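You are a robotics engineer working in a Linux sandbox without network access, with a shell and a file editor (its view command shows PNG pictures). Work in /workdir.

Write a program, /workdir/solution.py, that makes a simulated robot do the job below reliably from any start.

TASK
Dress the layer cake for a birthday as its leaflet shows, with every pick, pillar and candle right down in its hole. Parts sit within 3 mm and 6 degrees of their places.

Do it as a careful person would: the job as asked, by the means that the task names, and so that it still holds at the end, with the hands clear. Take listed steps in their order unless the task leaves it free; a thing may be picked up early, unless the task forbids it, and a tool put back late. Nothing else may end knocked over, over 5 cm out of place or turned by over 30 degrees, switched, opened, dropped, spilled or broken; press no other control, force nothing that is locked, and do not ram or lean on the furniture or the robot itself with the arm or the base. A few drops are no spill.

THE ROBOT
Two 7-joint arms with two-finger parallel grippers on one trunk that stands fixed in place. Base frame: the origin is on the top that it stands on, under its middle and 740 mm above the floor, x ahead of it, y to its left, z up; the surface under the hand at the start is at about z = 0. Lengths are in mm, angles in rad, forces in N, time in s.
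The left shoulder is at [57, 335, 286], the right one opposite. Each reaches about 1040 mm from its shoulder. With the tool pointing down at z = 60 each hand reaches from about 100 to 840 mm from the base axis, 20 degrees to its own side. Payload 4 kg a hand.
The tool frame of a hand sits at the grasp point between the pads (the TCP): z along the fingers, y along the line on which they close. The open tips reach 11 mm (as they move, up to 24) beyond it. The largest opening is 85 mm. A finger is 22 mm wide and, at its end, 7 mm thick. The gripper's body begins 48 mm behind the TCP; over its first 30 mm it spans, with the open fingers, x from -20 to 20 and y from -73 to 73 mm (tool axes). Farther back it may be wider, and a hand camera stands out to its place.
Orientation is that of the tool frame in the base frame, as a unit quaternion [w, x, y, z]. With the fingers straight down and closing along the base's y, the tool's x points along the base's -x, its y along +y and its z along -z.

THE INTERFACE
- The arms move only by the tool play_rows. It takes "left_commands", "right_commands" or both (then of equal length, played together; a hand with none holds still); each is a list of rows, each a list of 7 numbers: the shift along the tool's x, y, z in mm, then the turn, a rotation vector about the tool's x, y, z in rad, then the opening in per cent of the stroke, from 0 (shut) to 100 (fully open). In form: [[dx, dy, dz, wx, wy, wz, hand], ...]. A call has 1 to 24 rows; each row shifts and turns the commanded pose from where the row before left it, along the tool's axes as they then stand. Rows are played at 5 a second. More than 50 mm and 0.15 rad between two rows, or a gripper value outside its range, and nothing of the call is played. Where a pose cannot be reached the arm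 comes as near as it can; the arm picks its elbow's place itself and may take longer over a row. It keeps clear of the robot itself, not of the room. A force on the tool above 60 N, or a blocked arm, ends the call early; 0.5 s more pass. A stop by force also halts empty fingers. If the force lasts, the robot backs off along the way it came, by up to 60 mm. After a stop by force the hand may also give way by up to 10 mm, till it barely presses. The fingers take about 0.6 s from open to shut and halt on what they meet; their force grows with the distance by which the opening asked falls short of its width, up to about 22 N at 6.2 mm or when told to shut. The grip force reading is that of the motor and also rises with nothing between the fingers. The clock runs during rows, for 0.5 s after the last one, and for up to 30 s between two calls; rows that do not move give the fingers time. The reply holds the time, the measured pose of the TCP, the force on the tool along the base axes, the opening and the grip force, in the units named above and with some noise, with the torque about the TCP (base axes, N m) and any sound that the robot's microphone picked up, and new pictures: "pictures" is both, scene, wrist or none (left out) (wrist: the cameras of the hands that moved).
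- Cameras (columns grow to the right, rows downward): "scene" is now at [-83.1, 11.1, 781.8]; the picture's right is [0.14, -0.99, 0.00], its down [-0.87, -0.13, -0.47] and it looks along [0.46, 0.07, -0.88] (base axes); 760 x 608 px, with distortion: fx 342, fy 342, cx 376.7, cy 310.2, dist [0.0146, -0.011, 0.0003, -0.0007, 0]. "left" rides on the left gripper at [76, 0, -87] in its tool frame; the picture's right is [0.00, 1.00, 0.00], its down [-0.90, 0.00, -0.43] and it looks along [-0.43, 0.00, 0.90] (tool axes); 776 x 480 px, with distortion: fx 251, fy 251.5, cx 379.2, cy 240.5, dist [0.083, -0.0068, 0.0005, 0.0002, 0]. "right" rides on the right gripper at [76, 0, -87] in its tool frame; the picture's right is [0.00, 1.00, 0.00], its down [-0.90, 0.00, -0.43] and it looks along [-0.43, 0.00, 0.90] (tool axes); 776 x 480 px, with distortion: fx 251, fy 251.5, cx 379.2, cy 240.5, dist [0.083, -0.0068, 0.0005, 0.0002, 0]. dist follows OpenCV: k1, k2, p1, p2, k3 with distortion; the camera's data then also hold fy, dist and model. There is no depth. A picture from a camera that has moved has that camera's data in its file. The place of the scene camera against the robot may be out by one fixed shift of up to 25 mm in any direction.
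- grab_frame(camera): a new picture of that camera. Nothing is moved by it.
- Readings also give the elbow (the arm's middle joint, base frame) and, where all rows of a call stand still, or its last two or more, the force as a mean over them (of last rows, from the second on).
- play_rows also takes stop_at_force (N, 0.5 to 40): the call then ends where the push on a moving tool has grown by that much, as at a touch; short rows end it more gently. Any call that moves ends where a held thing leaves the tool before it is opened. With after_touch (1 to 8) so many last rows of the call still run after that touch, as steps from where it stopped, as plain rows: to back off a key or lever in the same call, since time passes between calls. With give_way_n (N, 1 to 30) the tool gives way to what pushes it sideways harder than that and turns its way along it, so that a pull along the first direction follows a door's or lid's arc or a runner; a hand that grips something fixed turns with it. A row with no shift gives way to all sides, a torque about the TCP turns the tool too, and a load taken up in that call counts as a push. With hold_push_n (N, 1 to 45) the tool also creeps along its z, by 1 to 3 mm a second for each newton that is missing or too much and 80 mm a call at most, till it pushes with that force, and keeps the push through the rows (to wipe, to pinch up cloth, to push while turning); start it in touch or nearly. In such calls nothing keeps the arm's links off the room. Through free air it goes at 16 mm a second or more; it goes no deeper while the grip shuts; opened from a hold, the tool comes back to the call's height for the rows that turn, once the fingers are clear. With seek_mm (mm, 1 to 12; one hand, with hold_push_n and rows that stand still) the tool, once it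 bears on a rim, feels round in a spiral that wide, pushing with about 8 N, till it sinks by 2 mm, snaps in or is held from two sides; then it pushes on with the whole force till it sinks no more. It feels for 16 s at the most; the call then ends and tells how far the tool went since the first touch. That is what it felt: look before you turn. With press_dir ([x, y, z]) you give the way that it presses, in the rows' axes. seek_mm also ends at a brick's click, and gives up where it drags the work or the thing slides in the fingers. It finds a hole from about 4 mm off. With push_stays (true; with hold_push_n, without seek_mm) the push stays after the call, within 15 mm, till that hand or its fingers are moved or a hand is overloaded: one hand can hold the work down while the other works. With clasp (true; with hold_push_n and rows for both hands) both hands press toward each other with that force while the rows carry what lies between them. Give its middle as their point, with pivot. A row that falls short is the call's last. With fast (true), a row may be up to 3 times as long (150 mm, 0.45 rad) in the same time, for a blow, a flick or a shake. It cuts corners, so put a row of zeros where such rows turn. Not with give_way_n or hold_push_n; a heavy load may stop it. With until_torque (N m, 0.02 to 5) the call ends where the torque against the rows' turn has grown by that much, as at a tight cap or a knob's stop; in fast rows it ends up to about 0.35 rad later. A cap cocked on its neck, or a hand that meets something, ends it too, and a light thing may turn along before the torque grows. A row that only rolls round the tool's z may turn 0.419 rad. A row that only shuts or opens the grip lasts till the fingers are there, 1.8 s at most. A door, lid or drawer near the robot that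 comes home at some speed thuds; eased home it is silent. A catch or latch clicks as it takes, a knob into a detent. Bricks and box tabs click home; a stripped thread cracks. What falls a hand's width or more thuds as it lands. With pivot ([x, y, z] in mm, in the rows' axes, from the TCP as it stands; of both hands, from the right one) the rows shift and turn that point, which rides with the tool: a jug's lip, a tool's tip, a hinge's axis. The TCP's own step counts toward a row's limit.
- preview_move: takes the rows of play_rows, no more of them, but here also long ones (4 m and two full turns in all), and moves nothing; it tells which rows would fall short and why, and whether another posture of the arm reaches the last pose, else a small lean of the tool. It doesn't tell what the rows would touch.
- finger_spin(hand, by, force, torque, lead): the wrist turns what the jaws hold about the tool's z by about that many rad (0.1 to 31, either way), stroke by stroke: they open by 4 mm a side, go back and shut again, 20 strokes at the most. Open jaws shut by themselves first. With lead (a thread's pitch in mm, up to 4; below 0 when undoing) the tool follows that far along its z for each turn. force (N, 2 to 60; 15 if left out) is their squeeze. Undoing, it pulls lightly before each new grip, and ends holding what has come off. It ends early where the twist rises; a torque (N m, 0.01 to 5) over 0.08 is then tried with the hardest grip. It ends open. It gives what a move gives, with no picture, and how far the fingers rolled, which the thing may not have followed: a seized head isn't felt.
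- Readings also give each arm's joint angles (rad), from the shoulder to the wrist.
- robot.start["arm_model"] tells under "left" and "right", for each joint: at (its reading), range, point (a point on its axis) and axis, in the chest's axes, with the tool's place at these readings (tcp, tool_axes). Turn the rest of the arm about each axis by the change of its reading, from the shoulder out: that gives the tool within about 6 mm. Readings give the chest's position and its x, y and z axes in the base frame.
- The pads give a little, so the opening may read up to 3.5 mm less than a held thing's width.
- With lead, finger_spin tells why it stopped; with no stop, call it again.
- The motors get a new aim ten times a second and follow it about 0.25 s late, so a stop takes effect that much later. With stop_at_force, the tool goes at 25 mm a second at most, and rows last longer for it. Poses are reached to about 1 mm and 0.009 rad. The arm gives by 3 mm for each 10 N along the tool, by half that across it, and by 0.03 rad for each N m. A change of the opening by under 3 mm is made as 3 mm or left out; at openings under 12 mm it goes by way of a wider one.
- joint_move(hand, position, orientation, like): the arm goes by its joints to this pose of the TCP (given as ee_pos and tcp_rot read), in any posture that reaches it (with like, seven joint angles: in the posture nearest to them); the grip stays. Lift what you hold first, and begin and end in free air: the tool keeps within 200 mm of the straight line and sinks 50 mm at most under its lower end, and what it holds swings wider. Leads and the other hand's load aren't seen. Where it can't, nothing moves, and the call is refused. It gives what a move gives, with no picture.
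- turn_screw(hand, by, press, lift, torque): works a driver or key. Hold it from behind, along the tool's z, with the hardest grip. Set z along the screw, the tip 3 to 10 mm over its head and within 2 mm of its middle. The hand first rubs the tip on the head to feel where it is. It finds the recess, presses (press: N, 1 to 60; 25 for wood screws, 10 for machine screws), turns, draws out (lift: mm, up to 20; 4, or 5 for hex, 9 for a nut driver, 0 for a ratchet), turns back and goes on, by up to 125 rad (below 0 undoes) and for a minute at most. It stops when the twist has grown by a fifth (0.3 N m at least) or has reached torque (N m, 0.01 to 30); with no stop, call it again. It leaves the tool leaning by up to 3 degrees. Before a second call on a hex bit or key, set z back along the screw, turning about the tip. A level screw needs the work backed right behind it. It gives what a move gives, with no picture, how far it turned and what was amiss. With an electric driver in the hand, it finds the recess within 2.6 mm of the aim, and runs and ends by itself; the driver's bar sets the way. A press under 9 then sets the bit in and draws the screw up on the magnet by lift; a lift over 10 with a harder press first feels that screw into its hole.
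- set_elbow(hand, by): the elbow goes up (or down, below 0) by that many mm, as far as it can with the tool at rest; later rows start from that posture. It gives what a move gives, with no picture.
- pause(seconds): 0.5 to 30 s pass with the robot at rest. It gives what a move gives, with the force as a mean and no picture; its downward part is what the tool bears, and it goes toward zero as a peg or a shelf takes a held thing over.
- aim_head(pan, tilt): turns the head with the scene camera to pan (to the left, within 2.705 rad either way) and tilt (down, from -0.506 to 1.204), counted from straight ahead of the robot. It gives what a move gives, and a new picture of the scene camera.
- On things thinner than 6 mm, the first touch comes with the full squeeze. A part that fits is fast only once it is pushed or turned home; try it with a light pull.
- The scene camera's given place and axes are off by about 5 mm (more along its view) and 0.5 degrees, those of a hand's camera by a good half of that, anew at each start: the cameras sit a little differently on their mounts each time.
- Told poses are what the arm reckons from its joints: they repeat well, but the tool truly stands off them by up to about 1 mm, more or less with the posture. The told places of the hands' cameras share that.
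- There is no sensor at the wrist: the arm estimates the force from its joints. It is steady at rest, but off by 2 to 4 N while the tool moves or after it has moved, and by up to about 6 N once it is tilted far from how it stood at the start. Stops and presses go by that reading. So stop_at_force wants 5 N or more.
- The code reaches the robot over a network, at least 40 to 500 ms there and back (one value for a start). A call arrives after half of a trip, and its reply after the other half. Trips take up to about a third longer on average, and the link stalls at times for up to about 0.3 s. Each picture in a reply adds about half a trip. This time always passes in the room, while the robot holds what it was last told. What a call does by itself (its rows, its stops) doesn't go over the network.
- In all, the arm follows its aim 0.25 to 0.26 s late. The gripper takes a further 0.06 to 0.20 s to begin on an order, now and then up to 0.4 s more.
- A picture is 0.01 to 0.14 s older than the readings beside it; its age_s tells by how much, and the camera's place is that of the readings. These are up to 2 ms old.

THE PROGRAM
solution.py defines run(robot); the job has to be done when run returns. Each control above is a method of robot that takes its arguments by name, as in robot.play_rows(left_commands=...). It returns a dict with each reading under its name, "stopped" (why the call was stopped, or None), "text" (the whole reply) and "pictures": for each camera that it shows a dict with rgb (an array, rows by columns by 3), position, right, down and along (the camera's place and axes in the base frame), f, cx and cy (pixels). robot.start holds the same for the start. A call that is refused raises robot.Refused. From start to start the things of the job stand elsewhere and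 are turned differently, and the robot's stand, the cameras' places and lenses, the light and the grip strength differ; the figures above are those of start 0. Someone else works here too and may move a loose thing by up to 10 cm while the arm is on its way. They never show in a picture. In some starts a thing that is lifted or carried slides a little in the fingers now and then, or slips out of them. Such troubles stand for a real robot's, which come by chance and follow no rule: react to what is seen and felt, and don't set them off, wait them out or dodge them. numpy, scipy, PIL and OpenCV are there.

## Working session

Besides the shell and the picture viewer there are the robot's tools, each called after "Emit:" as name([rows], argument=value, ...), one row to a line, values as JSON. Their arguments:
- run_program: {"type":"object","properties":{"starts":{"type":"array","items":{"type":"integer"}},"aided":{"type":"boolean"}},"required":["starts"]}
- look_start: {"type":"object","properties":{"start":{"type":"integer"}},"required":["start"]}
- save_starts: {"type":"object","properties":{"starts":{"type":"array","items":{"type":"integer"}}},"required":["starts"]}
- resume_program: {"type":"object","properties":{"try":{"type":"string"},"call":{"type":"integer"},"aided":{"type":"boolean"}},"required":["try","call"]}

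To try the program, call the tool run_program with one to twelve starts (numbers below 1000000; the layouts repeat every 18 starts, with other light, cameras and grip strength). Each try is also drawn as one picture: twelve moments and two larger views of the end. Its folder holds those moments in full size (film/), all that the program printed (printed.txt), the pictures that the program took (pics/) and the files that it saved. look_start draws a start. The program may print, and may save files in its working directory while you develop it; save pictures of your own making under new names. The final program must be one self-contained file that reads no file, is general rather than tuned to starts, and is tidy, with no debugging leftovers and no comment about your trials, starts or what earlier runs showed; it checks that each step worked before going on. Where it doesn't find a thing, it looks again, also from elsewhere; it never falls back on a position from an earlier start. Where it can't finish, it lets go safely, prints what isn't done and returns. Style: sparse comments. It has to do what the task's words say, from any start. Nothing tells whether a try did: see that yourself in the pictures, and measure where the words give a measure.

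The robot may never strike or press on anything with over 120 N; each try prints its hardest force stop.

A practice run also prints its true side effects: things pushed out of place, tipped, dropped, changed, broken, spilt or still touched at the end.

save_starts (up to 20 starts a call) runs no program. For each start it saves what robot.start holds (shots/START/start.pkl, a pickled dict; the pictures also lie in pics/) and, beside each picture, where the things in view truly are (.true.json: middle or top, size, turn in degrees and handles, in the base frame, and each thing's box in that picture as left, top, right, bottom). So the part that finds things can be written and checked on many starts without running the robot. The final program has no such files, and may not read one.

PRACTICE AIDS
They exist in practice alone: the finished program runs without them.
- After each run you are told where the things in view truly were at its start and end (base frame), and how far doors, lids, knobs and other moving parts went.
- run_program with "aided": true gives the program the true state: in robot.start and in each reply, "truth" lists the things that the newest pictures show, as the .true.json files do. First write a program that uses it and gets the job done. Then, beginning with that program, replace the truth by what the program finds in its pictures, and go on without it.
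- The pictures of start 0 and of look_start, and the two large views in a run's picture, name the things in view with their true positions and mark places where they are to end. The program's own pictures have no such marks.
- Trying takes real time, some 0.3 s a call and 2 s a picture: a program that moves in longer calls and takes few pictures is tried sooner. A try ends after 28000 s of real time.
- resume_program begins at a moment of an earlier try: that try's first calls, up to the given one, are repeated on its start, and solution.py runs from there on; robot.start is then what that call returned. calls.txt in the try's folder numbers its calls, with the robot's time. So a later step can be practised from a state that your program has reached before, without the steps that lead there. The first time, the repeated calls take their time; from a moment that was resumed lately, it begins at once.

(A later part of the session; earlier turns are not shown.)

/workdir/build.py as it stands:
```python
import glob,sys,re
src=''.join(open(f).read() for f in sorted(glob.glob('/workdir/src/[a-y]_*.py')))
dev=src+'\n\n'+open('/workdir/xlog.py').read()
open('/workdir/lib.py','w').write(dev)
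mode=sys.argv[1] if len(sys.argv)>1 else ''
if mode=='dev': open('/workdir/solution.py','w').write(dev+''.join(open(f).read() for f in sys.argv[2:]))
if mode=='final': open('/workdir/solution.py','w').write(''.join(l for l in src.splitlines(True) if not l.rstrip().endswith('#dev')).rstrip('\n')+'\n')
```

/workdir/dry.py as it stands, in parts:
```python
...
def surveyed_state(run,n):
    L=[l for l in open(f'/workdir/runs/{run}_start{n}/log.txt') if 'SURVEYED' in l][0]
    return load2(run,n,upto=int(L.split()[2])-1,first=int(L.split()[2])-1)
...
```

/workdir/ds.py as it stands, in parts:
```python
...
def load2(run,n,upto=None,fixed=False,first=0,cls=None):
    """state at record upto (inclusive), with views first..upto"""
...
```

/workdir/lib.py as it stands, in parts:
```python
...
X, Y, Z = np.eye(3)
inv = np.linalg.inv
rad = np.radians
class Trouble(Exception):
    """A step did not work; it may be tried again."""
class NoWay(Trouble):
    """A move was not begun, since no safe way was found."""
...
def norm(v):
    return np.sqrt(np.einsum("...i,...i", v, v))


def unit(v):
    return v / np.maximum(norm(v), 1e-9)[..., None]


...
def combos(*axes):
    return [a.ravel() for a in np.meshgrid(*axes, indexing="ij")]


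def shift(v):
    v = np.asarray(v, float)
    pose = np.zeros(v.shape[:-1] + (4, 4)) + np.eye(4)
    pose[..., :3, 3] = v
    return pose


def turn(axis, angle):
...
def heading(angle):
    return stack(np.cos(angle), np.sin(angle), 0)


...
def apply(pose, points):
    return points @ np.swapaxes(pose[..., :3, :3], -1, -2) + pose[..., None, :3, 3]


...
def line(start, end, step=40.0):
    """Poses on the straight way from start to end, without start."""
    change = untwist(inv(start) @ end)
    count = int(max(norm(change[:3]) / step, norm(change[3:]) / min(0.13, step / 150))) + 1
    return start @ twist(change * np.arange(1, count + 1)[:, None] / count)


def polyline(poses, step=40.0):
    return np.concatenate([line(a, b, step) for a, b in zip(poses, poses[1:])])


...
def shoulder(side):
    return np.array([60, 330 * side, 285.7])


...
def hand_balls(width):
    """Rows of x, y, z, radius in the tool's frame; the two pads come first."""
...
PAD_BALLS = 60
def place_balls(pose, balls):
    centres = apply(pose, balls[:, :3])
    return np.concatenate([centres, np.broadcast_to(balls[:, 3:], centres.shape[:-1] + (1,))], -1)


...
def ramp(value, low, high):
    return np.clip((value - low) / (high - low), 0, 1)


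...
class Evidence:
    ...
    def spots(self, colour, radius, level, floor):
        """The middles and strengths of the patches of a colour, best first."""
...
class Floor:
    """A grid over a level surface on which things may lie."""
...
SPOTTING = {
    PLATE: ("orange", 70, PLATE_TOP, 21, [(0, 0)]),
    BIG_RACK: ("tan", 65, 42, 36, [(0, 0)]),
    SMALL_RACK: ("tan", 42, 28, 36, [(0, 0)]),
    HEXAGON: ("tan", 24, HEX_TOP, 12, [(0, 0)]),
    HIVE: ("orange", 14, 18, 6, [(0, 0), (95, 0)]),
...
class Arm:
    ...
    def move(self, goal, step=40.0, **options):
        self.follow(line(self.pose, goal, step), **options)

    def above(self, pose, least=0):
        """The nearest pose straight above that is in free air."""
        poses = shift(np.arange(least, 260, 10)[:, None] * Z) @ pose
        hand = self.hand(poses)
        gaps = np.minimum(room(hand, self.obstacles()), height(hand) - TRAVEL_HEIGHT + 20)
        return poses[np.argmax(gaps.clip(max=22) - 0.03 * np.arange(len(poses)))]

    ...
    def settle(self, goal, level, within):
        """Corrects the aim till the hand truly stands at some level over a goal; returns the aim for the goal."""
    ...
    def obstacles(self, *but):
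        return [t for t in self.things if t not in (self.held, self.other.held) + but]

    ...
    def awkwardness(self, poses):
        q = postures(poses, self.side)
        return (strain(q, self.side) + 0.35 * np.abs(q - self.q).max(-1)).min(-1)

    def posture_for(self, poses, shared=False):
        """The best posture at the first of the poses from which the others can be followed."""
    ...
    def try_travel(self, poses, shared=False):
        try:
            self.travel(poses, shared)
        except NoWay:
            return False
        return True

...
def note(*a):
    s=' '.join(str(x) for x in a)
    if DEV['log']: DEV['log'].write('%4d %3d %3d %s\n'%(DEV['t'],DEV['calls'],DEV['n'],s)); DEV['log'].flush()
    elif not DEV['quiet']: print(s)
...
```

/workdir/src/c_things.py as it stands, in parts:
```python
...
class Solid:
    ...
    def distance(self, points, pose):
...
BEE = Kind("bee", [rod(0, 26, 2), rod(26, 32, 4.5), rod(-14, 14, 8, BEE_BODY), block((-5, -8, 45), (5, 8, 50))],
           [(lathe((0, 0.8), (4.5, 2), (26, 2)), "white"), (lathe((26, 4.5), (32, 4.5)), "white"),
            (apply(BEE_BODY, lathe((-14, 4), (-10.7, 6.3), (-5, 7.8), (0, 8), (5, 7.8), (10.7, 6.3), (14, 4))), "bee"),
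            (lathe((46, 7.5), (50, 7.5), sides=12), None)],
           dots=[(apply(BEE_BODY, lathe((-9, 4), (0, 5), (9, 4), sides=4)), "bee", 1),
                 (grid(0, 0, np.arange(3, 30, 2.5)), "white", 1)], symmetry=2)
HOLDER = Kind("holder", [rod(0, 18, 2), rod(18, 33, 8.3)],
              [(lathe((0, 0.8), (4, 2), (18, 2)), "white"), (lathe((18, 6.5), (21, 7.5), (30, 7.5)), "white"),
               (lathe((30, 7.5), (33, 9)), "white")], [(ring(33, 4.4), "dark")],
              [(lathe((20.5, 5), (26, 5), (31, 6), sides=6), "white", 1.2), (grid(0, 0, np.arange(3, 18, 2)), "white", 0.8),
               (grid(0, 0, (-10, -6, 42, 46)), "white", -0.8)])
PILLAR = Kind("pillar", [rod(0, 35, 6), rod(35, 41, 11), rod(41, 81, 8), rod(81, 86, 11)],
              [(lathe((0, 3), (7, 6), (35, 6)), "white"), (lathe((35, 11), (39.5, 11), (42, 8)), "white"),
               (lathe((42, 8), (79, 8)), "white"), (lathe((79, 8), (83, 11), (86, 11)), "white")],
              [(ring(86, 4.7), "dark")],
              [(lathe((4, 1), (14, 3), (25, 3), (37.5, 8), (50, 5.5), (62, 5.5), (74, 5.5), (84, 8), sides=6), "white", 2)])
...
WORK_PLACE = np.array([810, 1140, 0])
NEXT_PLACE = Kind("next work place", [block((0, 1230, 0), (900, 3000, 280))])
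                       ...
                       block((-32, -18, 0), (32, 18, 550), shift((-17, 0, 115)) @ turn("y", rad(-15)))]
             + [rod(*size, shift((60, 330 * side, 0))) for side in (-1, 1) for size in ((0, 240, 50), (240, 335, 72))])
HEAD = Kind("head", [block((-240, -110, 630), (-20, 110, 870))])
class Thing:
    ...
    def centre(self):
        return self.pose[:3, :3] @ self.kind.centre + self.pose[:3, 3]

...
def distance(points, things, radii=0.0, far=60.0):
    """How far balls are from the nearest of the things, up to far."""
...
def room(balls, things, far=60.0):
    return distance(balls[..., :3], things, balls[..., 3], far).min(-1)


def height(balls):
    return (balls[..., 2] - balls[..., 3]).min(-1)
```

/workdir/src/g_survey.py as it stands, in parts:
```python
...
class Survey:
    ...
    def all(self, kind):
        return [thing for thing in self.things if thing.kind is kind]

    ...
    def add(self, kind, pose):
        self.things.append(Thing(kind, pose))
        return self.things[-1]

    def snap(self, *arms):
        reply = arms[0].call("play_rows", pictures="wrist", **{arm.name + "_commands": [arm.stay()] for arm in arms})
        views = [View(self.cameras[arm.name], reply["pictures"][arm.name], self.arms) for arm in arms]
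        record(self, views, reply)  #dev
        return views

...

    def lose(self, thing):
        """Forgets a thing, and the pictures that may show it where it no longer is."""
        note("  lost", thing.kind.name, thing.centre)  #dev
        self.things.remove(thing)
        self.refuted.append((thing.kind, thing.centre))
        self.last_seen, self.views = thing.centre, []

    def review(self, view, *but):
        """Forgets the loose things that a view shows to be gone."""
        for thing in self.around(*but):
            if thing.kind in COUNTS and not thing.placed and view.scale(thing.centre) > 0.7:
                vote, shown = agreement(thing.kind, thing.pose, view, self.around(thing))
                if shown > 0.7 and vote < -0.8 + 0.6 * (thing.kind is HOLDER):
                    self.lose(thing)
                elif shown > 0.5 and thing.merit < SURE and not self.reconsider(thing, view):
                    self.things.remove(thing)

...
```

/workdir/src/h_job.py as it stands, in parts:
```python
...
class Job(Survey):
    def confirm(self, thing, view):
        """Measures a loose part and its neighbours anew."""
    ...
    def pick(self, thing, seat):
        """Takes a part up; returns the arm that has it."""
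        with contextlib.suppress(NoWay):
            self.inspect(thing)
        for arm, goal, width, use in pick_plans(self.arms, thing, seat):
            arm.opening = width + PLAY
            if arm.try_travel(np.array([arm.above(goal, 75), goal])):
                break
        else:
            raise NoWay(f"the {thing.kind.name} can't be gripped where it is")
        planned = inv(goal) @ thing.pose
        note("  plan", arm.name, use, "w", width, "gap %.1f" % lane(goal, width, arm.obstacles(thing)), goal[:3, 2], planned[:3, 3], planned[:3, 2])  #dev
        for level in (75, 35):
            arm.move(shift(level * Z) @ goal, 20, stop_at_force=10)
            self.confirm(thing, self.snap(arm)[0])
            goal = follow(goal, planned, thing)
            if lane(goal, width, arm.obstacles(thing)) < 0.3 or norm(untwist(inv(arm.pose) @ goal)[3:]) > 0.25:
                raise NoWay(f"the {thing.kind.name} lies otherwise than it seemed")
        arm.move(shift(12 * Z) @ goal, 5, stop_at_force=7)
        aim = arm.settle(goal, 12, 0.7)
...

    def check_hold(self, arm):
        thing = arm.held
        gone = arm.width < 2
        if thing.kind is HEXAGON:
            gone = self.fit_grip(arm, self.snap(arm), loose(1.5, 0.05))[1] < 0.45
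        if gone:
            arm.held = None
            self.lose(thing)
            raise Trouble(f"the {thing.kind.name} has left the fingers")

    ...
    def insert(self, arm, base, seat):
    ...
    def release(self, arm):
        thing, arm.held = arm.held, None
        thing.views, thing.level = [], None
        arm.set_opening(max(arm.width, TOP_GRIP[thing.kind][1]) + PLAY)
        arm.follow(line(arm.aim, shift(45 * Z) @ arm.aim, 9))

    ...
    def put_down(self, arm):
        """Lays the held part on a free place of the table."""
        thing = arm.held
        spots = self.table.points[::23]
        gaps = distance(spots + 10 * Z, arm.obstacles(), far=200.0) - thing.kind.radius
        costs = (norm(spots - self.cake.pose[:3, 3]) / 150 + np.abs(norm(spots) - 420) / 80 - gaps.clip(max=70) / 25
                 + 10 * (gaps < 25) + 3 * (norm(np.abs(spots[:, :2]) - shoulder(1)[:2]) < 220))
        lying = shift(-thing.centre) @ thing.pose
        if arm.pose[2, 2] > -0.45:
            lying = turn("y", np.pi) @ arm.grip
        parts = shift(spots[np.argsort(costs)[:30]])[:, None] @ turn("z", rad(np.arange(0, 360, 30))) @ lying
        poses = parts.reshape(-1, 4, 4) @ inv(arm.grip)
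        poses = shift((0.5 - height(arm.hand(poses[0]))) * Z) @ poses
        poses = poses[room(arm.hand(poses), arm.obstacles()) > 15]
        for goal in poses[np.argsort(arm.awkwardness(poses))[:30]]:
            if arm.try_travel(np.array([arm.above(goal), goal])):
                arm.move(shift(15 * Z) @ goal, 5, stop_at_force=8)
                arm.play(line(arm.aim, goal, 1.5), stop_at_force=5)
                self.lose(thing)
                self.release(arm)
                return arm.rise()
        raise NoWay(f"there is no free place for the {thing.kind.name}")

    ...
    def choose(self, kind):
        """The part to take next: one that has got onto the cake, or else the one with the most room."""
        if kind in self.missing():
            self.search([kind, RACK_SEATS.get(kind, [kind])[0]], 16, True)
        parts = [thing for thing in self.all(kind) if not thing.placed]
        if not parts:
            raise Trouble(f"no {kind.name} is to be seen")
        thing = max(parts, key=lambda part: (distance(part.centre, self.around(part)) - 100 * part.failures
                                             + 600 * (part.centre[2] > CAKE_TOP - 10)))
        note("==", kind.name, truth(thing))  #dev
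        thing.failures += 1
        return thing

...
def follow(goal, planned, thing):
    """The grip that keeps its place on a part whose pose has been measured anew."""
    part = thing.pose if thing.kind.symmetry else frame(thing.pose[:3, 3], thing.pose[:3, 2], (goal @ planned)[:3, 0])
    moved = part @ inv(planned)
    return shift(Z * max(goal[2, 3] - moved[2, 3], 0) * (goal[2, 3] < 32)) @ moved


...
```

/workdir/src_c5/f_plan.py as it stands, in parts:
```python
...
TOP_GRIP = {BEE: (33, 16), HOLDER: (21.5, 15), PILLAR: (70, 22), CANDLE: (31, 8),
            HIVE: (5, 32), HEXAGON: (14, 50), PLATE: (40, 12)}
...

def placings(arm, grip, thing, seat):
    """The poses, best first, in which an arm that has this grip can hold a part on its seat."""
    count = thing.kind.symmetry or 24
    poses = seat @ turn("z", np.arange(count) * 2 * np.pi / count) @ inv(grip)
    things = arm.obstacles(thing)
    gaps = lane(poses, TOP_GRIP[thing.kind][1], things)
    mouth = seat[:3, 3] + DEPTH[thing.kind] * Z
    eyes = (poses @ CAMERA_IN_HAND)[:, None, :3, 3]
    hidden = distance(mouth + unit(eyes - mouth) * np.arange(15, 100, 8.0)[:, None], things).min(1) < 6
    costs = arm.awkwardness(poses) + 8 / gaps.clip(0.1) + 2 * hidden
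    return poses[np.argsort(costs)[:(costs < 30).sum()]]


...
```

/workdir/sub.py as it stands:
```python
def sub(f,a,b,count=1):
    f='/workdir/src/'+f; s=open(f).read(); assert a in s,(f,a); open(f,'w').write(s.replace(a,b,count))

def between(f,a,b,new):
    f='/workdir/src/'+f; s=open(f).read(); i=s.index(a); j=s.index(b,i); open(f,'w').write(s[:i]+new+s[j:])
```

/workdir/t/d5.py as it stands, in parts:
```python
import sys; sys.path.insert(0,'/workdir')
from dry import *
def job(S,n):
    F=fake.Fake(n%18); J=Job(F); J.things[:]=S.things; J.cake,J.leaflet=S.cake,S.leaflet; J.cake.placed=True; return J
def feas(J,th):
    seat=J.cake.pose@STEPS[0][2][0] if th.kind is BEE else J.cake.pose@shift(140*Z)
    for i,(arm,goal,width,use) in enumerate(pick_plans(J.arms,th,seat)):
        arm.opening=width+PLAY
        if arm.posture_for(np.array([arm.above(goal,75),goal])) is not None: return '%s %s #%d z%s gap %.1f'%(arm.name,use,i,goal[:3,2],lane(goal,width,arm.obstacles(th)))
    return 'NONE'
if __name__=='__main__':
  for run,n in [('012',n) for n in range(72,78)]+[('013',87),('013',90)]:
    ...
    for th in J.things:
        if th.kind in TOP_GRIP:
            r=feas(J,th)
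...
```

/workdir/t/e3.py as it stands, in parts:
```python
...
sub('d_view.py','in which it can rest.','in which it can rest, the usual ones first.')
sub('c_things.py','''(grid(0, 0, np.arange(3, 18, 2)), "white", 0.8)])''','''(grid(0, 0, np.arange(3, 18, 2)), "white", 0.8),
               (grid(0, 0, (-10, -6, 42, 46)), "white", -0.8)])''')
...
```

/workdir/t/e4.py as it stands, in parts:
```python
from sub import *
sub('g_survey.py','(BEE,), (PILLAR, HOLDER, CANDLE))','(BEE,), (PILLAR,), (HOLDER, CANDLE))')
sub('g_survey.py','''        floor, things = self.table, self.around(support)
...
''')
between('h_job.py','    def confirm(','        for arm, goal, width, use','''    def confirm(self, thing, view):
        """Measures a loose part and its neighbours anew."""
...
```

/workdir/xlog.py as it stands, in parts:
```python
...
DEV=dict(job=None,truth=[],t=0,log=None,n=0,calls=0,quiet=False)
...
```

```bash
cd /workdir && cat sub.py && cat > t/e1.py <<'E'
import sys; sys.path.insert(0,'/workdir')
from sub import *
sub('c_things.py','((0, 240, 50), (240, 335, 72))','((0, 240, 54), (240, 335, 72))')
sub('f_plan.py','''def placings(arm, grip, thing, seat):''','''def crampedness(spots, thing, things):
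    """How poor some places on the table are for taking a part from."""
    gaps = distance(spots + 10 * Z, things, far=200.0) - thing.kind.radius
    stands = norm(np.abs(spots[:, :2]) - shoulder(1)[:2])
    return np.abs(norm(spots) - 420) / 120 + 6 * ramp(stands, 260, 60) + 6 * ramp(gaps, 60, -20)


def pushes(thing, things, table):
    """The shifts, best first, that take a part over the table to where it has more room."""
    bearing, far = combos(rad(np.arange(0, 360, 15)), (30, 55, 80, 110))
    shifts = heading(bearing) * far[:, None]
    gaps = room(place_balls(shift(np.linspace(0, 1, 10)[:, None, None] * shifts) @ thing.pose, thing.kind.balls), things)
    ends = thing.centre * [1, 1, 0] + shifts
    off_table = np.array([norm(table.points[::3] - end).min() for end in (ends + 30 * heading(bearing))])
    costs = crampedness(ends, thing, things) + far / 60 + (gaps[0].clip(max=1) - gaps.min(0)).clip(0) / 1.5
    return [shifts[i] for i in np.argsort(costs + np.random.default_rng(thing.failures).random(len(costs))) if off_table[i] < 15]


def push_plans(arms, thing, table):
    """Arms and ways on which shut fingers come down behind a part, push it and leave."""
    things, hand = arms[0].obstacles(thing), hand_balls(0)
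    bearing, lean, roll = combos(rad(np.arange(0, 360, 20)), rad([5, 20, 35, 48, 60]), rad(np.arange(0, 360, 30)))
    tools = turn("z", bearing) @ turn("y", np.pi + lean) @ turn("z", roll)
    pads = place_balls(tools, hand[:PAD_BALLS])
    low = pads[..., 2:3] < height(pads)[:, None, None] + 7
    foot = (pads[..., :3] * low).sum(1) / low.sum(1)
    spot = apply(thing.pose, SPOTTING[thing.kind][2] * Z[None])[0]
    tools = shift((spot - foot) * [1, 1, 0] + (2.5 - height(pads))[:, None] * Z) @ tools
    tools = tools[height(place_balls(tools, hand[PAD_BALLS:])) > 4]
    costs = np.array([arm.awkwardness(tools) for arm in arms])
    tools, costs = tools[costs.min(0) < 25], costs[:, costs.min(0) < 25]
    for push in pushes(thing, things, table)[:40]:
        backs = np.arange(10, 80, 4.0)
        clear = room(place_balls(shift(-backs[:, None, None] * unit(push)) @ tools, hand[::2]), [thing], 6.0) > 4
        back = backs[clear.argmax(0)]
        start = shift(-back[:, None] * unit(push)) @ tools
        ways = shift(np.array([35 * Z, 0 * Z, push + 4 * unit(push), push + 35 * Z]))[:, None] @ start
        ways = np.concatenate([ways[:1] @ shift(-70 * Z), ways, ways[-1:] @ shift(-70 * Z)])
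        gaps = room(place_balls(ways[:2], hand), [thing], 15.0).min(0)
        for pose in [*ways, *(ways[1:] + ways[:-1]) / 2]:
            gaps[gaps > 1.5] = np.minimum(gaps[gaps > 1.5], room(place_balls(pose[gaps > 1.5], hand), things, 15.0))
        raking = (-tools[:, :3, 2] @ unit(push)).clip(0)
        totals = 0.5 * costs + back / 20 + 4 * raking ** 2 + 6 / gaps.clip(0.1) + 50 * ((gaps <= 1.5) | ~clear.any(0))
        for a, i in zip(*np.unravel_index(np.argsort(totals, None)[:min(8, (totals < 25).sum())], totals.shape)):
            yield arms[a], ways[:, i]


def placings(arm, grip, thing, seat):''')
sub('h_job.py','''        else:
            raise NoWay(f"the {thing.kind.name} can't be gripped where it is")
''','''        else:
            self.push_free(thing)
            raise Trouble(f"the {thing.kind.name} can't be gripped where it is")
''')
sub('h_job.py','''    def check_hold(self, arm):''','''    def push_free(self, thing):
        """Pushes a part out of a corner of the table with shut fingers."""
        for arm, way in push_plans(self.arms, thing, self.table) if thing.centre[2] < 40 else ():
            arm.opening = 0
            if arm.try_travel(np.array([arm.above(way[0]), *way])):
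                break
        else:
            raise NoWay(f"the {thing.kind.name} can't be got at")
        note("  push", arm.name, way[2][:3, 2], way[3][:3, 3] - way[2][:3, 3])  #dev
        arm.move(way[0], 20, stop_at_force=10)
        self.confirm(thing, self.snap(arm)[0])
        if room(arm.hand(way[2]), [thing]) < 1:
            raise NoWay(f"the {thing.kind.name} lies otherwise than it seemed")
        try:
            arm.follow(polyline([arm.pose, way[1], shift(15 * Z) @ way[2]], 8), stop_at_force=8)
            aim = arm.settle(way[2], 15, 0.8)
            arm.follow(line(arm.aim, aim, 2.5), stop_at_force=6)
            self.forget(thing, thing.centre + way[3][:3, 3] - way[2][:3, 3])
            arm.follow(line(aim, aim @ inv(way[2]) @ way[3], 4), stop_at_force=6)
        finally:
            lifted = shift((way[1][2, 3] - arm.pose[2, 3]) * Z) @ arm.pose
            arm.follow(polyline([arm.pose, lifted, lifted @ shift(-70 * Z)], 15))

    def check_hold(self, arm):''')
between('h_job.py','''        gaps = distance(spots + 10 * Z''','''        lying = shift(-thing.centre)''','''        costs = norm(spots - self.cake.pose[:3, 3]) / 150 + crampedness(spots, thing, arm.obstacles())
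''')
sub('h_job.py','''                self.lose(thing)
                self.release(arm)''','''                self.forget(thing, thing.centre)
                self.release(arm)''')
sub('h_job.py','''            arm.held = None
            self.lose(thing)
''','''            arm.held = None
            self.forget(thing, thing.centre)
''')
sub('h_job.py','''        if not parts:
''','''        if not parts:
            self.refuted.clear()
''')
between('g_survey.py','''    def lose(self, thing):''','''    def review(self''','''    def forget(self, thing, place):
        """Gives up a thing that may now be near some place, and the pictures that show where it was."""
        note("  lost", thing.kind.name, thing.centre)  #dev
        self.things.remove(thing)
        self.last_seen, self.views = place, []

    def lose(self, thing):
        self.refuted.append((thing.kind, thing.centre))
        self.forget(thing, thing.centre)

''')
E
python t/e1.py && python build.py && grep -n "lying = shift" -B6 -A3 src/h_job.py
cat > t/d8.py <<'E'
import sys; sys.path.insert(0,'/workdir'); sys.path.insert(0,'/workdir/t')
from d5 import *
def table(J):
    c=J.all(NEXT_PLACE)[0].pose[:3,3]; fixed=[J.things[0],J.leaflet]
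    J.table=Floor(0,lambda p:(distance(p+12*Z,fixed)>-6)&(norm(p)<850)&((p>c+12)&(p<c+WORK_PLACE))[...,:2].all(-1))
def pf(J,th):
    t=time.time()
    for i,(arm,way) in enumerate(push_plans(J.arms,th,J.table)):
        arm.opening=0
        if arm.posture_for(np.array([arm.above(way[0]),*way])) is not None: return '%s #%d z%s push %s gap %.1f %.1fs'%(arm.name,i,way[2][:3,2],way[3][:3,3]-way[2][:3,3],room(arm.hand(way),arm.obstacles(th)).min(),time.time()-t)
    return 'NO PUSH %.1fs'%(time.time()-t)
if __name__=='__main__':
  for run,n in [('012',n) for n in range(72,78)]+[('013',87)]:
    S=load2(run,n,first=10000) if run=='012' else surveyed_state(run,n); J=job(S,n); table(J); print('--',run,n,n%18)
    if n==77: J.add(BEE,shift([122,309,9])@turn('z',rad(90))@turn('y',rad(135))@shift(-39*Z)); J.things[:]=[t for t in J.things if t.kind is not HOLDER]; J.add(PILLAR,shift([335,165,11])@turn('x',rad(-90)))
    for th in J.things:
        if th.kind in TOP_GRIP:
            r=feas(J,th)
            if 'NONE' in r: print('  ',th.kind.name,th.centre,th.pose[:3,2],pf(J,th))
E
time python t/d8.py
```

```text
def sub(f,a,b,count=1):
    f='/workdir/src/'+f; s=open(f).read(); assert a in s,(f,a); open(f,'w').write(s.replace(a,b,count))

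def between(f,a,b,new):
    f='/workdir/src/'+f; s=open(f).read(); i=s.index(a); j=s.index(b,i); open(f,'w').write(s[:i]+new+s[j:])
254-
255-    def put_down(self, arm):
256-        """Lays the held part on a free place of the table."""
257-        thing = arm.held
258-        spots = self.table.points[::23]
259-        costs = norm(spots - self.cake.pose[:3, 3]) / 150 + crampedness(spots, thing, arm.obstacles())
260:        lying = shift(-thing.centre) @ thing.pose
261-        if arm.pose[2, 2] > -0.45:
262-            lying = turn("y", np.pi) @ arm.grip
263-        parts = shift(spots[np.argsort(costs)[:30]])[:, None] @ turn("z", rad(np.arange(0, 360, 30))) @ lying
-- 012 72 0
   holder [401.58 245.94  12.86] [-0.29  0.93 -0.21] right #0 z[ 0.08  0.03 -1.  ] push [110.12  29.51   0.  ] gap 5.1 10.3s
   bee [174.61 412.33   7.06] [ 1.   -0.04  0.03] left #7 z[-0.44 -0.37 -0.82] push [81.14 21.74  0.  ] gap 11.1 2.3s
-- 012 73 1
   bee [ 98.2  -51.51   8.12] [0.81 0.59 0.  ] left #0 z[-0.29  0.5  -0.82] push [59.  0.  0.] gap 3.4 0.4s
   bee [ 98.57 247.5    8.11] [ 0.16 -0.99  0.02] right #0 z[ 0.06  0.34 -0.94] push [-42.   -72.75   0.  ] gap 7.9 0.3s
-- 012 74 2
   bee [416.04 375.51  14.01] [-0.06  1.   -0.04] left #0 z[-0.32  0.12 -0.94] push [42.   72.75  0.  ] gap 7.2 0.4s
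   bee [353.24 355.59   7.44] [-1.    0.03  0.02] left #0 z[-0.17 -0.3  -0.94] push [-34.   0.   0.] gap 5.3 5.0s
-- 012 75 3
   bee [306.78 333.36  11.77] [ 0.97  0.18 -0.16] left #2 z[-0.54 -0.2  -0.82] push [41.72 41.72  0.  ] gap 1.9 2.7s
   bee [274.42 339.2   12.21] [-0.98 -0.09 -0.16] left #0 z[-0.54 -0.2  -0.82] push [ 29.51 110.12   0.  ] gap 4.2 0.4s
-- 012 76 4
   bee [199.16 455.56   7.22] [-0.53 -0.84  0.11] right #1 z[-0.29  0.5  -0.82] push [42.   72.75  0.  ] gap 16.9 0.3s
-- 012 77 5
   bee [360.84 202.36   6.11] [0.07 0.99 0.16] left #0 z[-0.57 -0.48 -0.67] push [  0. -34.   0.] gap 7.6 9.8s
   bee [ 35.12 216.3    6.08] [ 0.87 -0.45  0.18] right #0 z[-0.54  0.2  -0.82] push [-15.27 -56.99   0.  ] gap 24.1 0.4s
-- 013 87 15
   holder [396.33 -49.05   8.91] [ 0.38  0.93 -0.  ] right #0 z[-0.34  0.   -0.94] push [ 51.1 -29.5   0. ] gap 2.0 1.4s
   bee [185.9  509.39   8.04] [0.92 0.39 0.01] right #0 z[-0.29  0.5  -0.82] push [ 8.8  32.84  0.  ] gap 17.3 0.3s
   bee [462.26 138.63   5.37] [0.15 0.99 0.03] left #1 z[-0.34  0.   -0.94] push [  29.51 -110.12    0.  ] gap 6.3 2.1s
real	0m55.255s
user	1m29.071s
sys	0m3.234s
```

```bash
cd /workdir && cat > t/e2.py <<'E'
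import sys; sys.path.insert(0,'/workdir')
from sub import *
sub('f_plan.py','''    return np.abs(norm(spots) - 420) / 120 + 6 * ramp(stands, 260, 60) + 6 * ramp(gaps, 60, -20)''','''    return ramp(norm(spots), 420, 720) * 3 + 6 * (ramp(spots[:, 0], 240, -200) + ramp(stands, 260, 60) + ramp(gaps, 60, -20))''')
E
python t/e2.py; python build.py; sed -i "s/if 'NONE' in r: print('  ',th.kind.name,th.centre,th.pose\[:3,2\],pf(J,th))/if 'NONE' in r or n==77: print('  ',th.kind.name,th.centre,th.pose[:3,2],r,pf(J,th) if 'NONE' in r else '')/" t/d8.py; OMP_NUM_THREADS=1 python t/d8.py; grep -n "THREADS" -r xlog.py src build.py | head -3
```

```text
-- 012 72 0
   holder [401.58 245.94  12.86] [-0.29  0.93 -0.21] NONE NO PUSH 11.5s
   bee [174.61 412.33   7.06] [ 1.   -0.04  0.03] NONE left #7 z[-0.44 -0.37 -0.82] push [81.14 21.74  0.  ] gap 11.1 1.4s
-- 012 73 1
   bee [ 98.2  -51.51   8.12] [0.81 0.59 0.  ] NONE left #0 z[-0.29  0.5  -0.82] push [59.  0.  0.] gap 3.4 0.4s
   bee [ 98.57 247.5    8.11] [ 0.16 -0.99  0.02] NONE right #0 z[-0.06  0.34 -0.94] push [ -29.51 -110.12    0.  ] gap 2.4 0.4s
-- 012 74 2
   bee [416.04 375.51  14.01] [-0.06  1.   -0.04] NONE left #0 z[-0.32  0.12 -0.94] push [42.   72.75  0.  ] gap 7.2 0.4s
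   bee [353.24 355.59   7.44] [-1.    0.03  0.02] NONE left #0 z[-0.17 -0.3  -0.94] push [-34.   0.   0.] gap 5.3 4.7s
-- 012 75 3
   bee [306.78 333.36  11.77] [ 0.97  0.18 -0.16] NONE left #2 z[-0.54 -0.2  -0.82] push [41.72 41.72  0.  ] gap 1.9 2.8s
   bee [274.42 339.2   12.21] [-0.98 -0.09 -0.16] NONE left #0 z[-0.54 -0.2  -0.82] push [ 29.51 110.12   0.  ] gap 4.2 0.3s
-- 012 76 4
   bee [199.16 455.56   7.22] [-0.53 -0.84  0.11] NONE right #1 z[-0.29  0.5  -0.82] push [42.   72.75  0.  ] gap 16.9 0.3s
-- 012 77 5
   plate [484.97 372.15  36.18] [0. 0. 1.] left place #0 z[-0. -0. -1.] gap 15.0 
   candle [ 307.75 -305.68   35.19] [-0. -0.  1.] left place #0 z[ 0.  0. -1.] gap 8.8 
   candle [ 320.35 -258.88   35.23] [-0. -0.  1.] left place #0 z[ 0.  0. -1.] gap 8.9 
   candle [ 333.19 -210.39   35.23] [-0. -0.  1.] left place #0 z[ 0.  0. -1.] gap 8.8 
   pillar [308.6  263.54  49.75] [-0. -0.  1.] right place #0 z[ 0.  0. -1.] gap 15.0 
   bee [360.84 202.36   6.11] [0.07 0.99 0.16] NONE left #0 z[-0.57 -0.48 -0.67] push [  0. -34.   0.] gap 7.6 8.9s
   pillar [319.48 399.42  11.5 ] [ 0.99 -0.14 -0.03] left hand over #0 z[-0.28  0.04 -0.96] gap 6.2 
   bee [ 35.12 216.3    6.08] [ 0.87 -0.45  0.18] NONE right #0 z[ 0.57 -0.   -0.82] push [ 57.   -98.73   0.  ] gap 17.6 0.4s
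   bee [247.16 463.42  13.84] [ 0.85 -0.52 -0.06] left hand over #0 z[-0.18 -0.19 -0.96] gap 7.4 
   bee [131.6  -26.55  10.76] [ 0.82  0.53 -0.23] right hand over #0 z[-0.19 -0.12 -0.97] gap 8.8 
   hive [450.03 -15.92  17.6 ] [ 0. -0.  1.] left place #0 z[-0.  0. -1.] gap 6.9 
   bee [438.8  111.41  10.77] [-0.78 -0.5   0.37] left hand over #0 z[-0.1  -0.06 -0.99] gap 3.1 
   hexagon cake [  23.58 -177.6    17.84] [0. 0. 1.] left place #0 z[-0. -0. -1.] gap 15.0 
   hexagon cake [ 126.24 -159.81   17.97] [-0.  0.  1.] left place #0 z[ 0. -0. -1.] gap 15.0 
   hexagon cake [ 159.01 -328.93   17.9 ] [0. 0. 1.] left place #2 z[-0.44 -0.23 -0.87] gap 14.0 
   bee [122.  299.1  18.9] [ 0.    0.71 -0.71] right hand over #13 z[ 0.22  0.59 -0.77] gap 9.0 
   pillar [335. 208.  11.] [0. 1. 0.] right hand over #0 z[-0.    0.26 -0.97] gap 5.2 
-- 013 87 15
   holder [396.33 -49.05   8.91] [ 0.38  0.93 -0.  ] NONE right #0 z[-0.34  0.   -0.94] push [ 51.1 -29.5   0. ] gap 2.0 1.1s
   bee [185.9  509.39   8.04] [0.92 0.39 0.01] NONE right #0 z[-0.1   0.56 -0.82] push [41.72 41.72  0.  ] gap 12.7 0.2s
   bee [462.26 138.63   5.37] [0.15 0.99 0.03] NONE left #1 z[-0.34  0.   -0.94] push [  29.51 -110.12    0.  ] gap 6.3 2.1s
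```

```bash
cd /workdir && cat >> xlog.py <<'E'
    _insist=job.insist
    def insist(action,tries):
        try: return _insist(action,tries)
        except Trouble as e:
            note('GAVE UP',e)
            if sum(t.placed for t in job.things)>7 or any(t.placed for t in job.all(PILLAR)) or all(t.placed for t in job.all(BEE)) and len(job.all(BEE))==6: raise
            DEV['gaveup']=DEV.get('gaveup',0)+1
            if DEV['gaveup']>2: raise
    if DEV['truth']: job.insist=insist
E
python build.py dev && timeout 500 python dry.py 013 90 | tail -8
```

```text
FAIL bee the bee lies otherwise than it seemed
!!  no holder is to be seen
!!  no holder is to be seen
!!  no holder is to be seen
!!  no holder is to be seen
!!  no holder is to be seen
FAIL holder no holder is to be seen
90 end 1108 [array([500., 330., 230.]), array([ 473., -180.,  340.])] cpu 71
```

```bash
cd /workdir && python - <<'E'
from sub import *
sub('f_plan.py','gaps = room(place_balls(ways[:2], hand), [thing], 15.0).min(0)','gaps = room(place_balls(ways[:3], hand), [thing], 15.0).min(0) - 1')
E
python build.py dev && timeout 500 python dry.py 013 90 v | grep -v "^   " | head -24
```

```text
== bee at [ 56.7  134.8    7.16] yaw -169 tilt 88
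  plan right hand over w 4 gap 4.6 [-0.01  0.03 -1.  ] [-8.   -0.   21.88] [ 1. -0.  0.]
== bee at [168.63  21.52   9.11] yaw 19 tilt 70
  plan left hand over w 4 gap 2.1 [ 0.09  0.02 -1.  ] [-11.59   0.    24.99] [ 0.97  0.   -0.26]
== bee at [176.75 101.92   7.62] yaw 58 tilt 91
  plan right hand over w 4 gap 5.0 [-0.02  0.01 -1.  ] [-8.    0.   20.88] [ 1. -0.  0.]
== bee at [349.55 468.72   7.83] yaw -15 tilt 91
  plan left hand over w 4 gap 5.2 [ 0.    0.02 -1.  ] [-8.    0.   20.88] [1. 0. 0.]
== bee at [173.28 410.63   5.86] yaw 86 tilt 90
!!  the bee can't be gripped where it is
== bee at [253.78 526.08  23.  ] yaw 119 tilt 131
  plan left hand over w 4 gap 7.1 [-0.42 -0.16 -0.9 ] [-3.86  0.   15.35] [ 0.97 -0.    0.26]
!!  no bee is to be seen
!!  no bee is to be seen
!!  no bee is to be seen
!!  no bee is to be seen
!!  no bee is to be seen
FAIL bee no bee is to be seen
  plan right hand over w 12 gap 8.3 [-0.01  0.01 -1.  ] [-15.57  -0.    20.  ] [1. 0. 0.]
  plan left hand over w 12 gap 5.6 [-0.25  0.12 -0.96] [-12.7   0.   16.6] [0.97 0.   0.26]
  plan right place w 22 gap 15.0 [ 0. -0. -1.] [ 0.    0.   94.26] [-0.  0. -1.]
  plan left place w 12 gap 15.0 [ 0. -0. -1.] [ 0.   0.  64.5] [-0. -0. -1.]
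  plan left place w 50 gap 15.0 [ 0.  0. -1.] [ 0.    0.   35.16] [-0.  0. -1.]
  plan left place w 50 gap 15.0 [ 0.  0. -1.] [ 0.    0.   35.16] [-0.  0. -1.]
```

Emit:
run_program(starts=[0,1,2,3,4,5], aided=true)

```text
start 0: the program ran to its end; ended at 6623 s after 3727 calls; force stops 0; side effects: none; picture: runs/019_start0/film.png
truly, at the start (base frame, mm): layer cake middle [335.0, 60.0, 39.0], turned -90.0 degrees; cake pillar middle [281.0, 478.0, 11.0], turned -116.0 degrees; cake pillar middle [307.0, 314.0, 50.0], turned -94.0 degrees; cake pillar middle [387.0, 270.0, 11.0], turned 38.0 degrees; honeycomb plate middle [560.0, 385.0, 37.0], turned -119.0 degrees; hexagon cake middle [262.0, -119.0, 18.0], turned -102.0 degrees; candle holder middle [244.0, -297.0, 8.0], turned 180.0 degrees; birthday candle middle [436.0, -116.0, 36.0], turned -100.0 degrees; hexagon cake middle [146.0, -93.0, 18.0], turned -114.0 degrees; candle holder middle [409.0, -283.0, 8.0], turned -93.0 degrees; birthday candle middle [427.0, -166.0, 36.0], turned -100.0 degrees; hexagon cake middle [164.0, -220.0, 18.0], turned 29.0 degrees; candle holder middle [202.0, -346.0, 8.0], turned 116.0 degrees; birthday candle middle [418.0, -215.0, 36.0], turned -100.0 degrees; sugar bee middle [175.0, 102.0, 8.0], turned -122.0 degrees; sugar bee middle [248.0, 524.0, 8.0], turned -68.0 degrees
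truly, at the end (base frame, mm): layer cake middle [335.0, 59.0, 39.0], turned -89.0 degrees; honeycomb plate middle [334.0, 58.0, 157.0], turned 152.0 degrees; hexagon cake middle [271.0, -143.0, 18.0], turned -150.0 degrees; candle holder middle [244.0, -297.0, 8.0], turned 180.0 degrees; birthday candle middle [436.0, -116.0, 36.0], turned -100.0 degrees; hexagon cake middle [355.0, 24.0, 152.0], turned -26.0 degrees; candle holder middle [409.0, -283.0, 8.0], turned -93.0 degrees; birthday candle middle [427.0, -166.0, 36.0], turned -100.0 degrees; hexagon cake middle [487.0, 306.0, 18.0], turned -149.0 degrees; candle holder middle [202.0, -346.0, 8.0], turned 116.0 degrees; birthday candle middle [418.0, -215.0, 36.0], turned -100.0 degrees; sugar bee middle [415.0, 15.0, 75.0], turned 72.0 degrees; sugar bee middle [338.0, -34.0, 75.0], turned 179.0 degrees; sugar bee middle [333.0, 150.0, 75.0], turned 151.0 degrees; sugar bee middle [257.0, 10.0, 75.0], turned -60.0 degrees; sugar bee middle [414.0, 106.0, 75.0], turned -66.0 degrees
Not done: hexagon cake, hive, holder, candle (the left arm did not get there: stopped in row 1 (left hand): the held thing left the tool; the commanded pose is now the measured one).

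start 1: the program ran to its end; ended at 4603 s after 2511 calls; force stops 0; side effects: party cell broken; picture: runs/019_start1/film.png
truly, at the start (base frame, mm): layer cake middle [343.0, 59.0, 39.0], turned -90.0 degrees; cake pillar middle [359.0, 384.0, 50.0], turned -82.0 degrees; cake pillar middle [367.0, 330.0, 50.0], turned -82.0 degrees; cake pillar middle [374.0, 275.0, 50.0], turned -82.0 degrees; honeycomb plate middle [521.0, 365.0, 37.0], turned -105.0 degrees; hexagon cake middle [237.0, -147.0, 18.0], turned -99.0 degrees; candle holder middle [410.0, -271.0, 8.0], turned 107.0 degrees; birthday candle middle [379.0, -146.0, 36.0], turned -89.0 degrees; hexagon cake middle [342.0, -331.0, 18.0], turned -171.0 degrees; candle holder middle [206.0, -287.0, 8.0], turned -90.0 degrees; birthday candle middle [380.0, -196.0, 36.0], turned -89.0 degrees; hexagon cake middle [105.0, -216.0, 18.0], turned -115.0 degrees; candle holder middle [502.0, -65.0, 8.0], turned -33.0 degrees; birthday candle middle [381.0, -246.0, 36.0], turned -89.0 degrees; sugar bee middle [148.0, 249.0, 19.0], turned 34.0 degrees; sugar bee middle [98.0, -53.0, 8.0], turned -54.0 degrees
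truly, at the end (base frame, mm): layer cake middle [343.0, 59.0, 39.0], turned -91.0 degrees; cake pillar middle [320.0, 19.0, 87.0], turned -143.0 degrees; honeycomb plate middle [346.0, 59.0, 157.0], turned 169.0 degrees; hexagon cake middle [377.0, 33.0, 152.0], turned -72.0 degrees; candle holder middle [378.0, 33.0, 169.0], turned -150.0 degrees; birthday candle middle [354.0, 99.0, 197.0], turned -115.0 degrees; hexagon cake middle [308.0, 46.0, 152.0], turned -133.0 degrees; candle holder middle [354.0, 99.0, 163.0], turned 127.0 degrees; birthday candle middle [309.0, 46.0, 203.0], turned -152.0 degrees; hexagon cake middle [354.0, 99.0, 149.0], turned -71.0 degrees; candle holder middle [309.0, 46.0, 169.0], turned 95.0 degrees; birthday candle middle [378.0, 33.0, 203.0], turned -2.0 degrees; sugar bee middle [424.0, 103.0, 75.0], turned 112.0 degrees; sugar bee middle [343.0, -34.0, 75.0], turned -10.0 degrees; sugar bee middle [423.0, 11.0, 75.0], turned -125.0 degrees; sugar bee middle [265.0, 105.0, 75.0], turned -122.0 degrees

start 2: the program ran to its end; ended at 4880 s after 2960 calls; force stops 0; side effects: party cell broken; picture: runs/019_start2/film.png
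truly, at the start (base frame, mm): layer cake middle [373.0, 11.0, 39.0], turned -88.0 degrees; cake pillar middle [434.0, 313.0, 11.0], turned -172.0 degrees; cake pillar middle [357.0, 265.0, 50.0], turned -90.0 degrees; cake pillar middle [357.0, 210.0, 50.0], turned -90.0 degrees; honeycomb plate middle [529.0, 282.0, 37.0], turned -90.0 degrees; hexagon cake middle [179.0, -149.0, 18.0], turned -119.0 degrees; candle holder middle [423.0, -332.0, 8.0], turned 102.0 degrees; birthday candle middle [363.0, -165.0, 36.0], turned -89.0 degrees; hexagon cake middle [189.0, -279.0, 18.0], turned -14.0 degrees; candle holder middle [504.0, -226.0, 8.0], turned -70.0 degrees; birthday candle middle [364.0, -215.0, 36.0], turned -89.0 degrees; hexagon cake middle [289.0, -351.0, 18.0], turned -150.0 degrees; candle holder middle [409.0, -251.0, 8.0], turned -167.0 degrees; birthday candle middle [364.0, -265.0, 36.0], turned -89.0 degrees; sugar bee middle [264.0, 75.0, 10.0], turned -70.0 degrees; sugar bee middle [354.0, 355.0, 6.0], turned 85.0 degrees
truly, at the end (base frame, mm): layer cake middle [372.0, 12.0, 39.0], turned -89.0 degrees; honeycomb plate middle [372.0, 11.0, 157.0], turned -89.0 degrees; hexagon cake middle [391.0, 46.0, 152.0], turned -89.0 degrees; candle holder middle [391.0, 45.0, 169.0], turned 151.0 degrees; birthday candle middle [331.0, 10.0, 203.0], turned -90.0 degrees; hexagon cake middle [332.0, 10.0, 152.0], turned 152.0 degrees; candle holder middle [331.0, 9.0, 169.0], turned 22.0 degrees; birthday candle middle [393.0, -26.0, 199.0], turned -119.0 degrees; hexagon cake middle [394.0, -26.0, 150.0], turned 31.0 degrees; candle holder middle [393.0, -26.0, 165.0], turned -50.0 degrees; birthday candle middle [391.0, 45.0, 203.0],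 turned 13.0 degrees; sugar bee middle [292.0, 56.0, 75.0], turned -119.0 degrees; sugar bee middle [371.0, 103.0, 75.0], turned 178.0 degrees; sugar bee middle [207.0, 188.0, 6.0], turned -88.0 degrees; sugar bee middle [374.0, -80.0, 75.0], turned -179.0 degrees; sugar bee middle [452.0, -33.0, 75.0], turned -118.0 degrees

start 3: the program ran to its end; ended at 3134 s after 1707 calls; force stops 0; side effects: party cell broken; picture: runs/019_start3/film.png
truly, at the start (base frame, mm): layer cake middle [321.0, -16.0, 39.0], turned -95.0 degrees; cake pillar middle [401.0, 340.0, 11.0], turned 175.0 degrees; cake pillar middle [357.0, 215.0, 50.0], turned -90.0 degrees; cake pillar middle [357.0, 160.0, 50.0], turned -90.0 degrees; honeycomb plate middle [518.0, 272.0, 37.0], turned -89.0 degrees; hexagon cake middle [248.0, -206.0, 18.0], turned -76.0 degrees; candle holder middle [164.0, -276.0, 8.0], turned -25.0 degrees; birthday candle middle [370.0, -225.0, 36.0], turned -69.0 degrees; hexagon cake middle [252.0, -289.0, 18.0], turned -69.0 degrees; candle holder middle [368.0, -412.0, 8.0], turned -171.0 degrees; birthday candle middle [389.0, -271.0, 36.0], turned -69.0 degrees; hexagon cake middle [257.0, -428.0, 18.0], turned 6.0 degrees; candle holder middle [463.0, -324.0, 8.0], turned 110.0 degrees; birthday candle middle [407.0, -318.0, 36.0], turned -69.0 degrees; sugar bee middle [141.0, 77.0, 8.0], turned -126.0 degrees; sugar bee middle [305.0, 335.0, 8.0], turned 98.0 degrees
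truly, at the end (base frame, mm): 
Not done: hexagon cake, hive, holder, candle (the hexagon cake has to be gripped anew).

start 4: the program ran to its end; ended at 3573 s after 2003 calls; force stops 0; side effects: none; picture: runs/019_start4/film.png
truly, at the start (base frame, mm): layer cake middle [345.0, 77.0, 39.0], turned 180.0 degrees; cake pillar middle [468.0, 437.0, 11.0], turned 92.0 degrees; cake pillar middle [357.0, 315.0, 50.0], turned -90.0 degrees; cake pillar middle [357.0, 260.0, 50.0], turned -90.0 degrees; honeycomb plate middle [460.0, 315.0, 37.0], turned -90.0 degrees; hexagon cake middle [243.0, -112.0, 18.0], turned 88.0 degrees; candle holder middle [503.0, -145.0, 8.0], turned -138.0 degrees; birthday candle middle [436.0, -134.0, 36.0], turned -103.0 degrees; hexagon cake middle [165.0, -118.0, 18.0], turned -101.0 degrees; candle holder middle [511.0, -199.0, 8.0], turned -157.0 degrees; birthday candle middle [425.0, -182.0, 36.0], turned -103.0 degrees; hexagon cake middle [287.0, -327.0, 18.0], turned -99.0 degrees; candle holder middle [383.0, -302.0, 8.0], turned 2.0 degrees; birthday candle middle [414.0, -231.0, 36.0], turned -103.0 degrees; sugar bee middle [262.0, 419.0, 8.0], turned -117.0 degrees; sugar bee middle [73.0, 210.0, 8.0], turned -96.0 degrees
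truly, at the end (base frame, mm): layer cake middle [344.0, 76.0, 39.0], turned 180.0 degrees; honeycomb plate middle [343.0, 76.0, 157.0], turned -61.0 degrees; hexagon cake middle [271.0, -123.0, 18.0], turned 59.0 degrees; candle holder middle [503.0, -145.0, 8.0], turned -138.0 degrees; birthday candle middle [436.0, -134.0, 36.0], turned -103.0 degrees; hexagon cake middle [517.0, 313.0, 18.0], turned 89.0 degrees; candle holder middle [511.0, -199.0, 8.0], turned -157.0 degrees; birthday candle middle [425.0, -182.0, 36.0], turned -103.0 degrees; hexagon cake middle [343.0, 116.0, 152.0], turned 118.0 degrees; candle holder middle [383.0, -302.0, 8.0], turned 2.0 degrees; birthday candle middle [414.0, -231.0, 36.0], turned -103.0 degrees; sugar bee middle [390.0, -4.0, 75.0], turned -153.0 degrees; sugar bee middle [298.0, -3.0, 75.0], turned 148.0 degrees; sugar bee middle [252.0, 76.0, 75.0], turned -93.0 degrees; sugar bee middle [299.0, 155.0, 75.0], turned 29.0 degrees; sugar beehive middle [111.0, -257.0, 17.0], turned -118.0 degrees
Not done: hexagon cake, hive, holder, candle (the hexagon cake has to be gripped anew).

start 5: the program ran to its end; ended at 2725 s after 1574 calls; force stops 0; side effects: none; picture: runs/019_start5/film.png
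truly, at the start (base frame, mm): layer cake middle [285.0, 10.0, 39.0], turned -90.0 degrees; cake pillar middle [319.0, 400.0, 11.0], turned 81.0 degrees; cake pillar middle [307.0, 265.0, 50.0], turned -90.0 degrees; cake pillar middle [336.0, 210.0, 11.0], turned -21.0 degrees; honeycomb plate middle [482.0, 371.0, 37.0], turned 58.0 degrees; hexagon cake middle [126.0, -158.0, 18.0], turned -93.0 degrees; candle holder middle [331.0, -178.0, 8.0], turned 81.0 degrees; birthday candle middle [334.0, -209.0, 36.0], turned -105.0 degrees; hexagon cake middle [24.0, -176.0, 18.0], turned 62.0 degrees; candle holder middle [311.0, -113.0, 9.0], turned 164.0 degrees; birthday candle middle [322.0, -258.0, 36.0], turned -105.0 degrees; hexagon cake middle [160.0, -330.0, 18.0], turned 0.0 degrees; candle holder middle [233.0, -316.0, 8.0], turned -178.0 degrees; birthday candle middle [309.0, -306.0, 36.0], turned -105.0 degrees; sugar bee middle [242.0, 466.0, 6.0], turned 72.0 degrees; sugar bee middle [122.0, 309.0, 19.0], turned 171.0 degrees
truly, at the end (base frame, mm): layer cake middle [284.0, 11.0, 39.0], turned -91.0 degrees; cake pillar middle [331.0, 10.0, 87.0], turned 115.0 degrees; honeycomb plate middle [285.0, 12.0, 157.0], turned 29.0 degrees; hexagon cake middle [423.0, -137.0, 18.0], turned -93.0 degrees; candle holder middle [331.0, -178.0, 8.0], turned 81.0 degrees; birthday candle middle [334.0, -209.0, 36.0], turned -105.0 degrees; hexagon cake middle [491.0, 277.0, 18.0], turned -64.0 degrees; candle holder middle [308.0, -126.0, 7.0], turned 163.0 degrees; birthday candle middle [322.0, -258.0, 36.0], turned -105.0 degrees; hexagon cake middle [160.0, -330.0, 18.0], turned 0.0 degrees; candle holder middle [233.0, -316.0, 8.0], turned -178.0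 degrees; birthday candle middle [309.0, -306.0, 36.0], turned -105.0 degrees; sugar bee middle [365.0, 55.0, 75.0], turned 119.0 degrees; sugar bee middle [117.0, 360.0, 6.0], turned -159.0 degrees; sugar bee middle [286.0, 102.0, 75.0], turned -1.0 degrees; sugar bee middle [206.0, 57.0, 75.0], turned 63.0 degrees
Not done: hexagon cake, hive, holder, candle (the hexagon cake has to be gripped anew).
```

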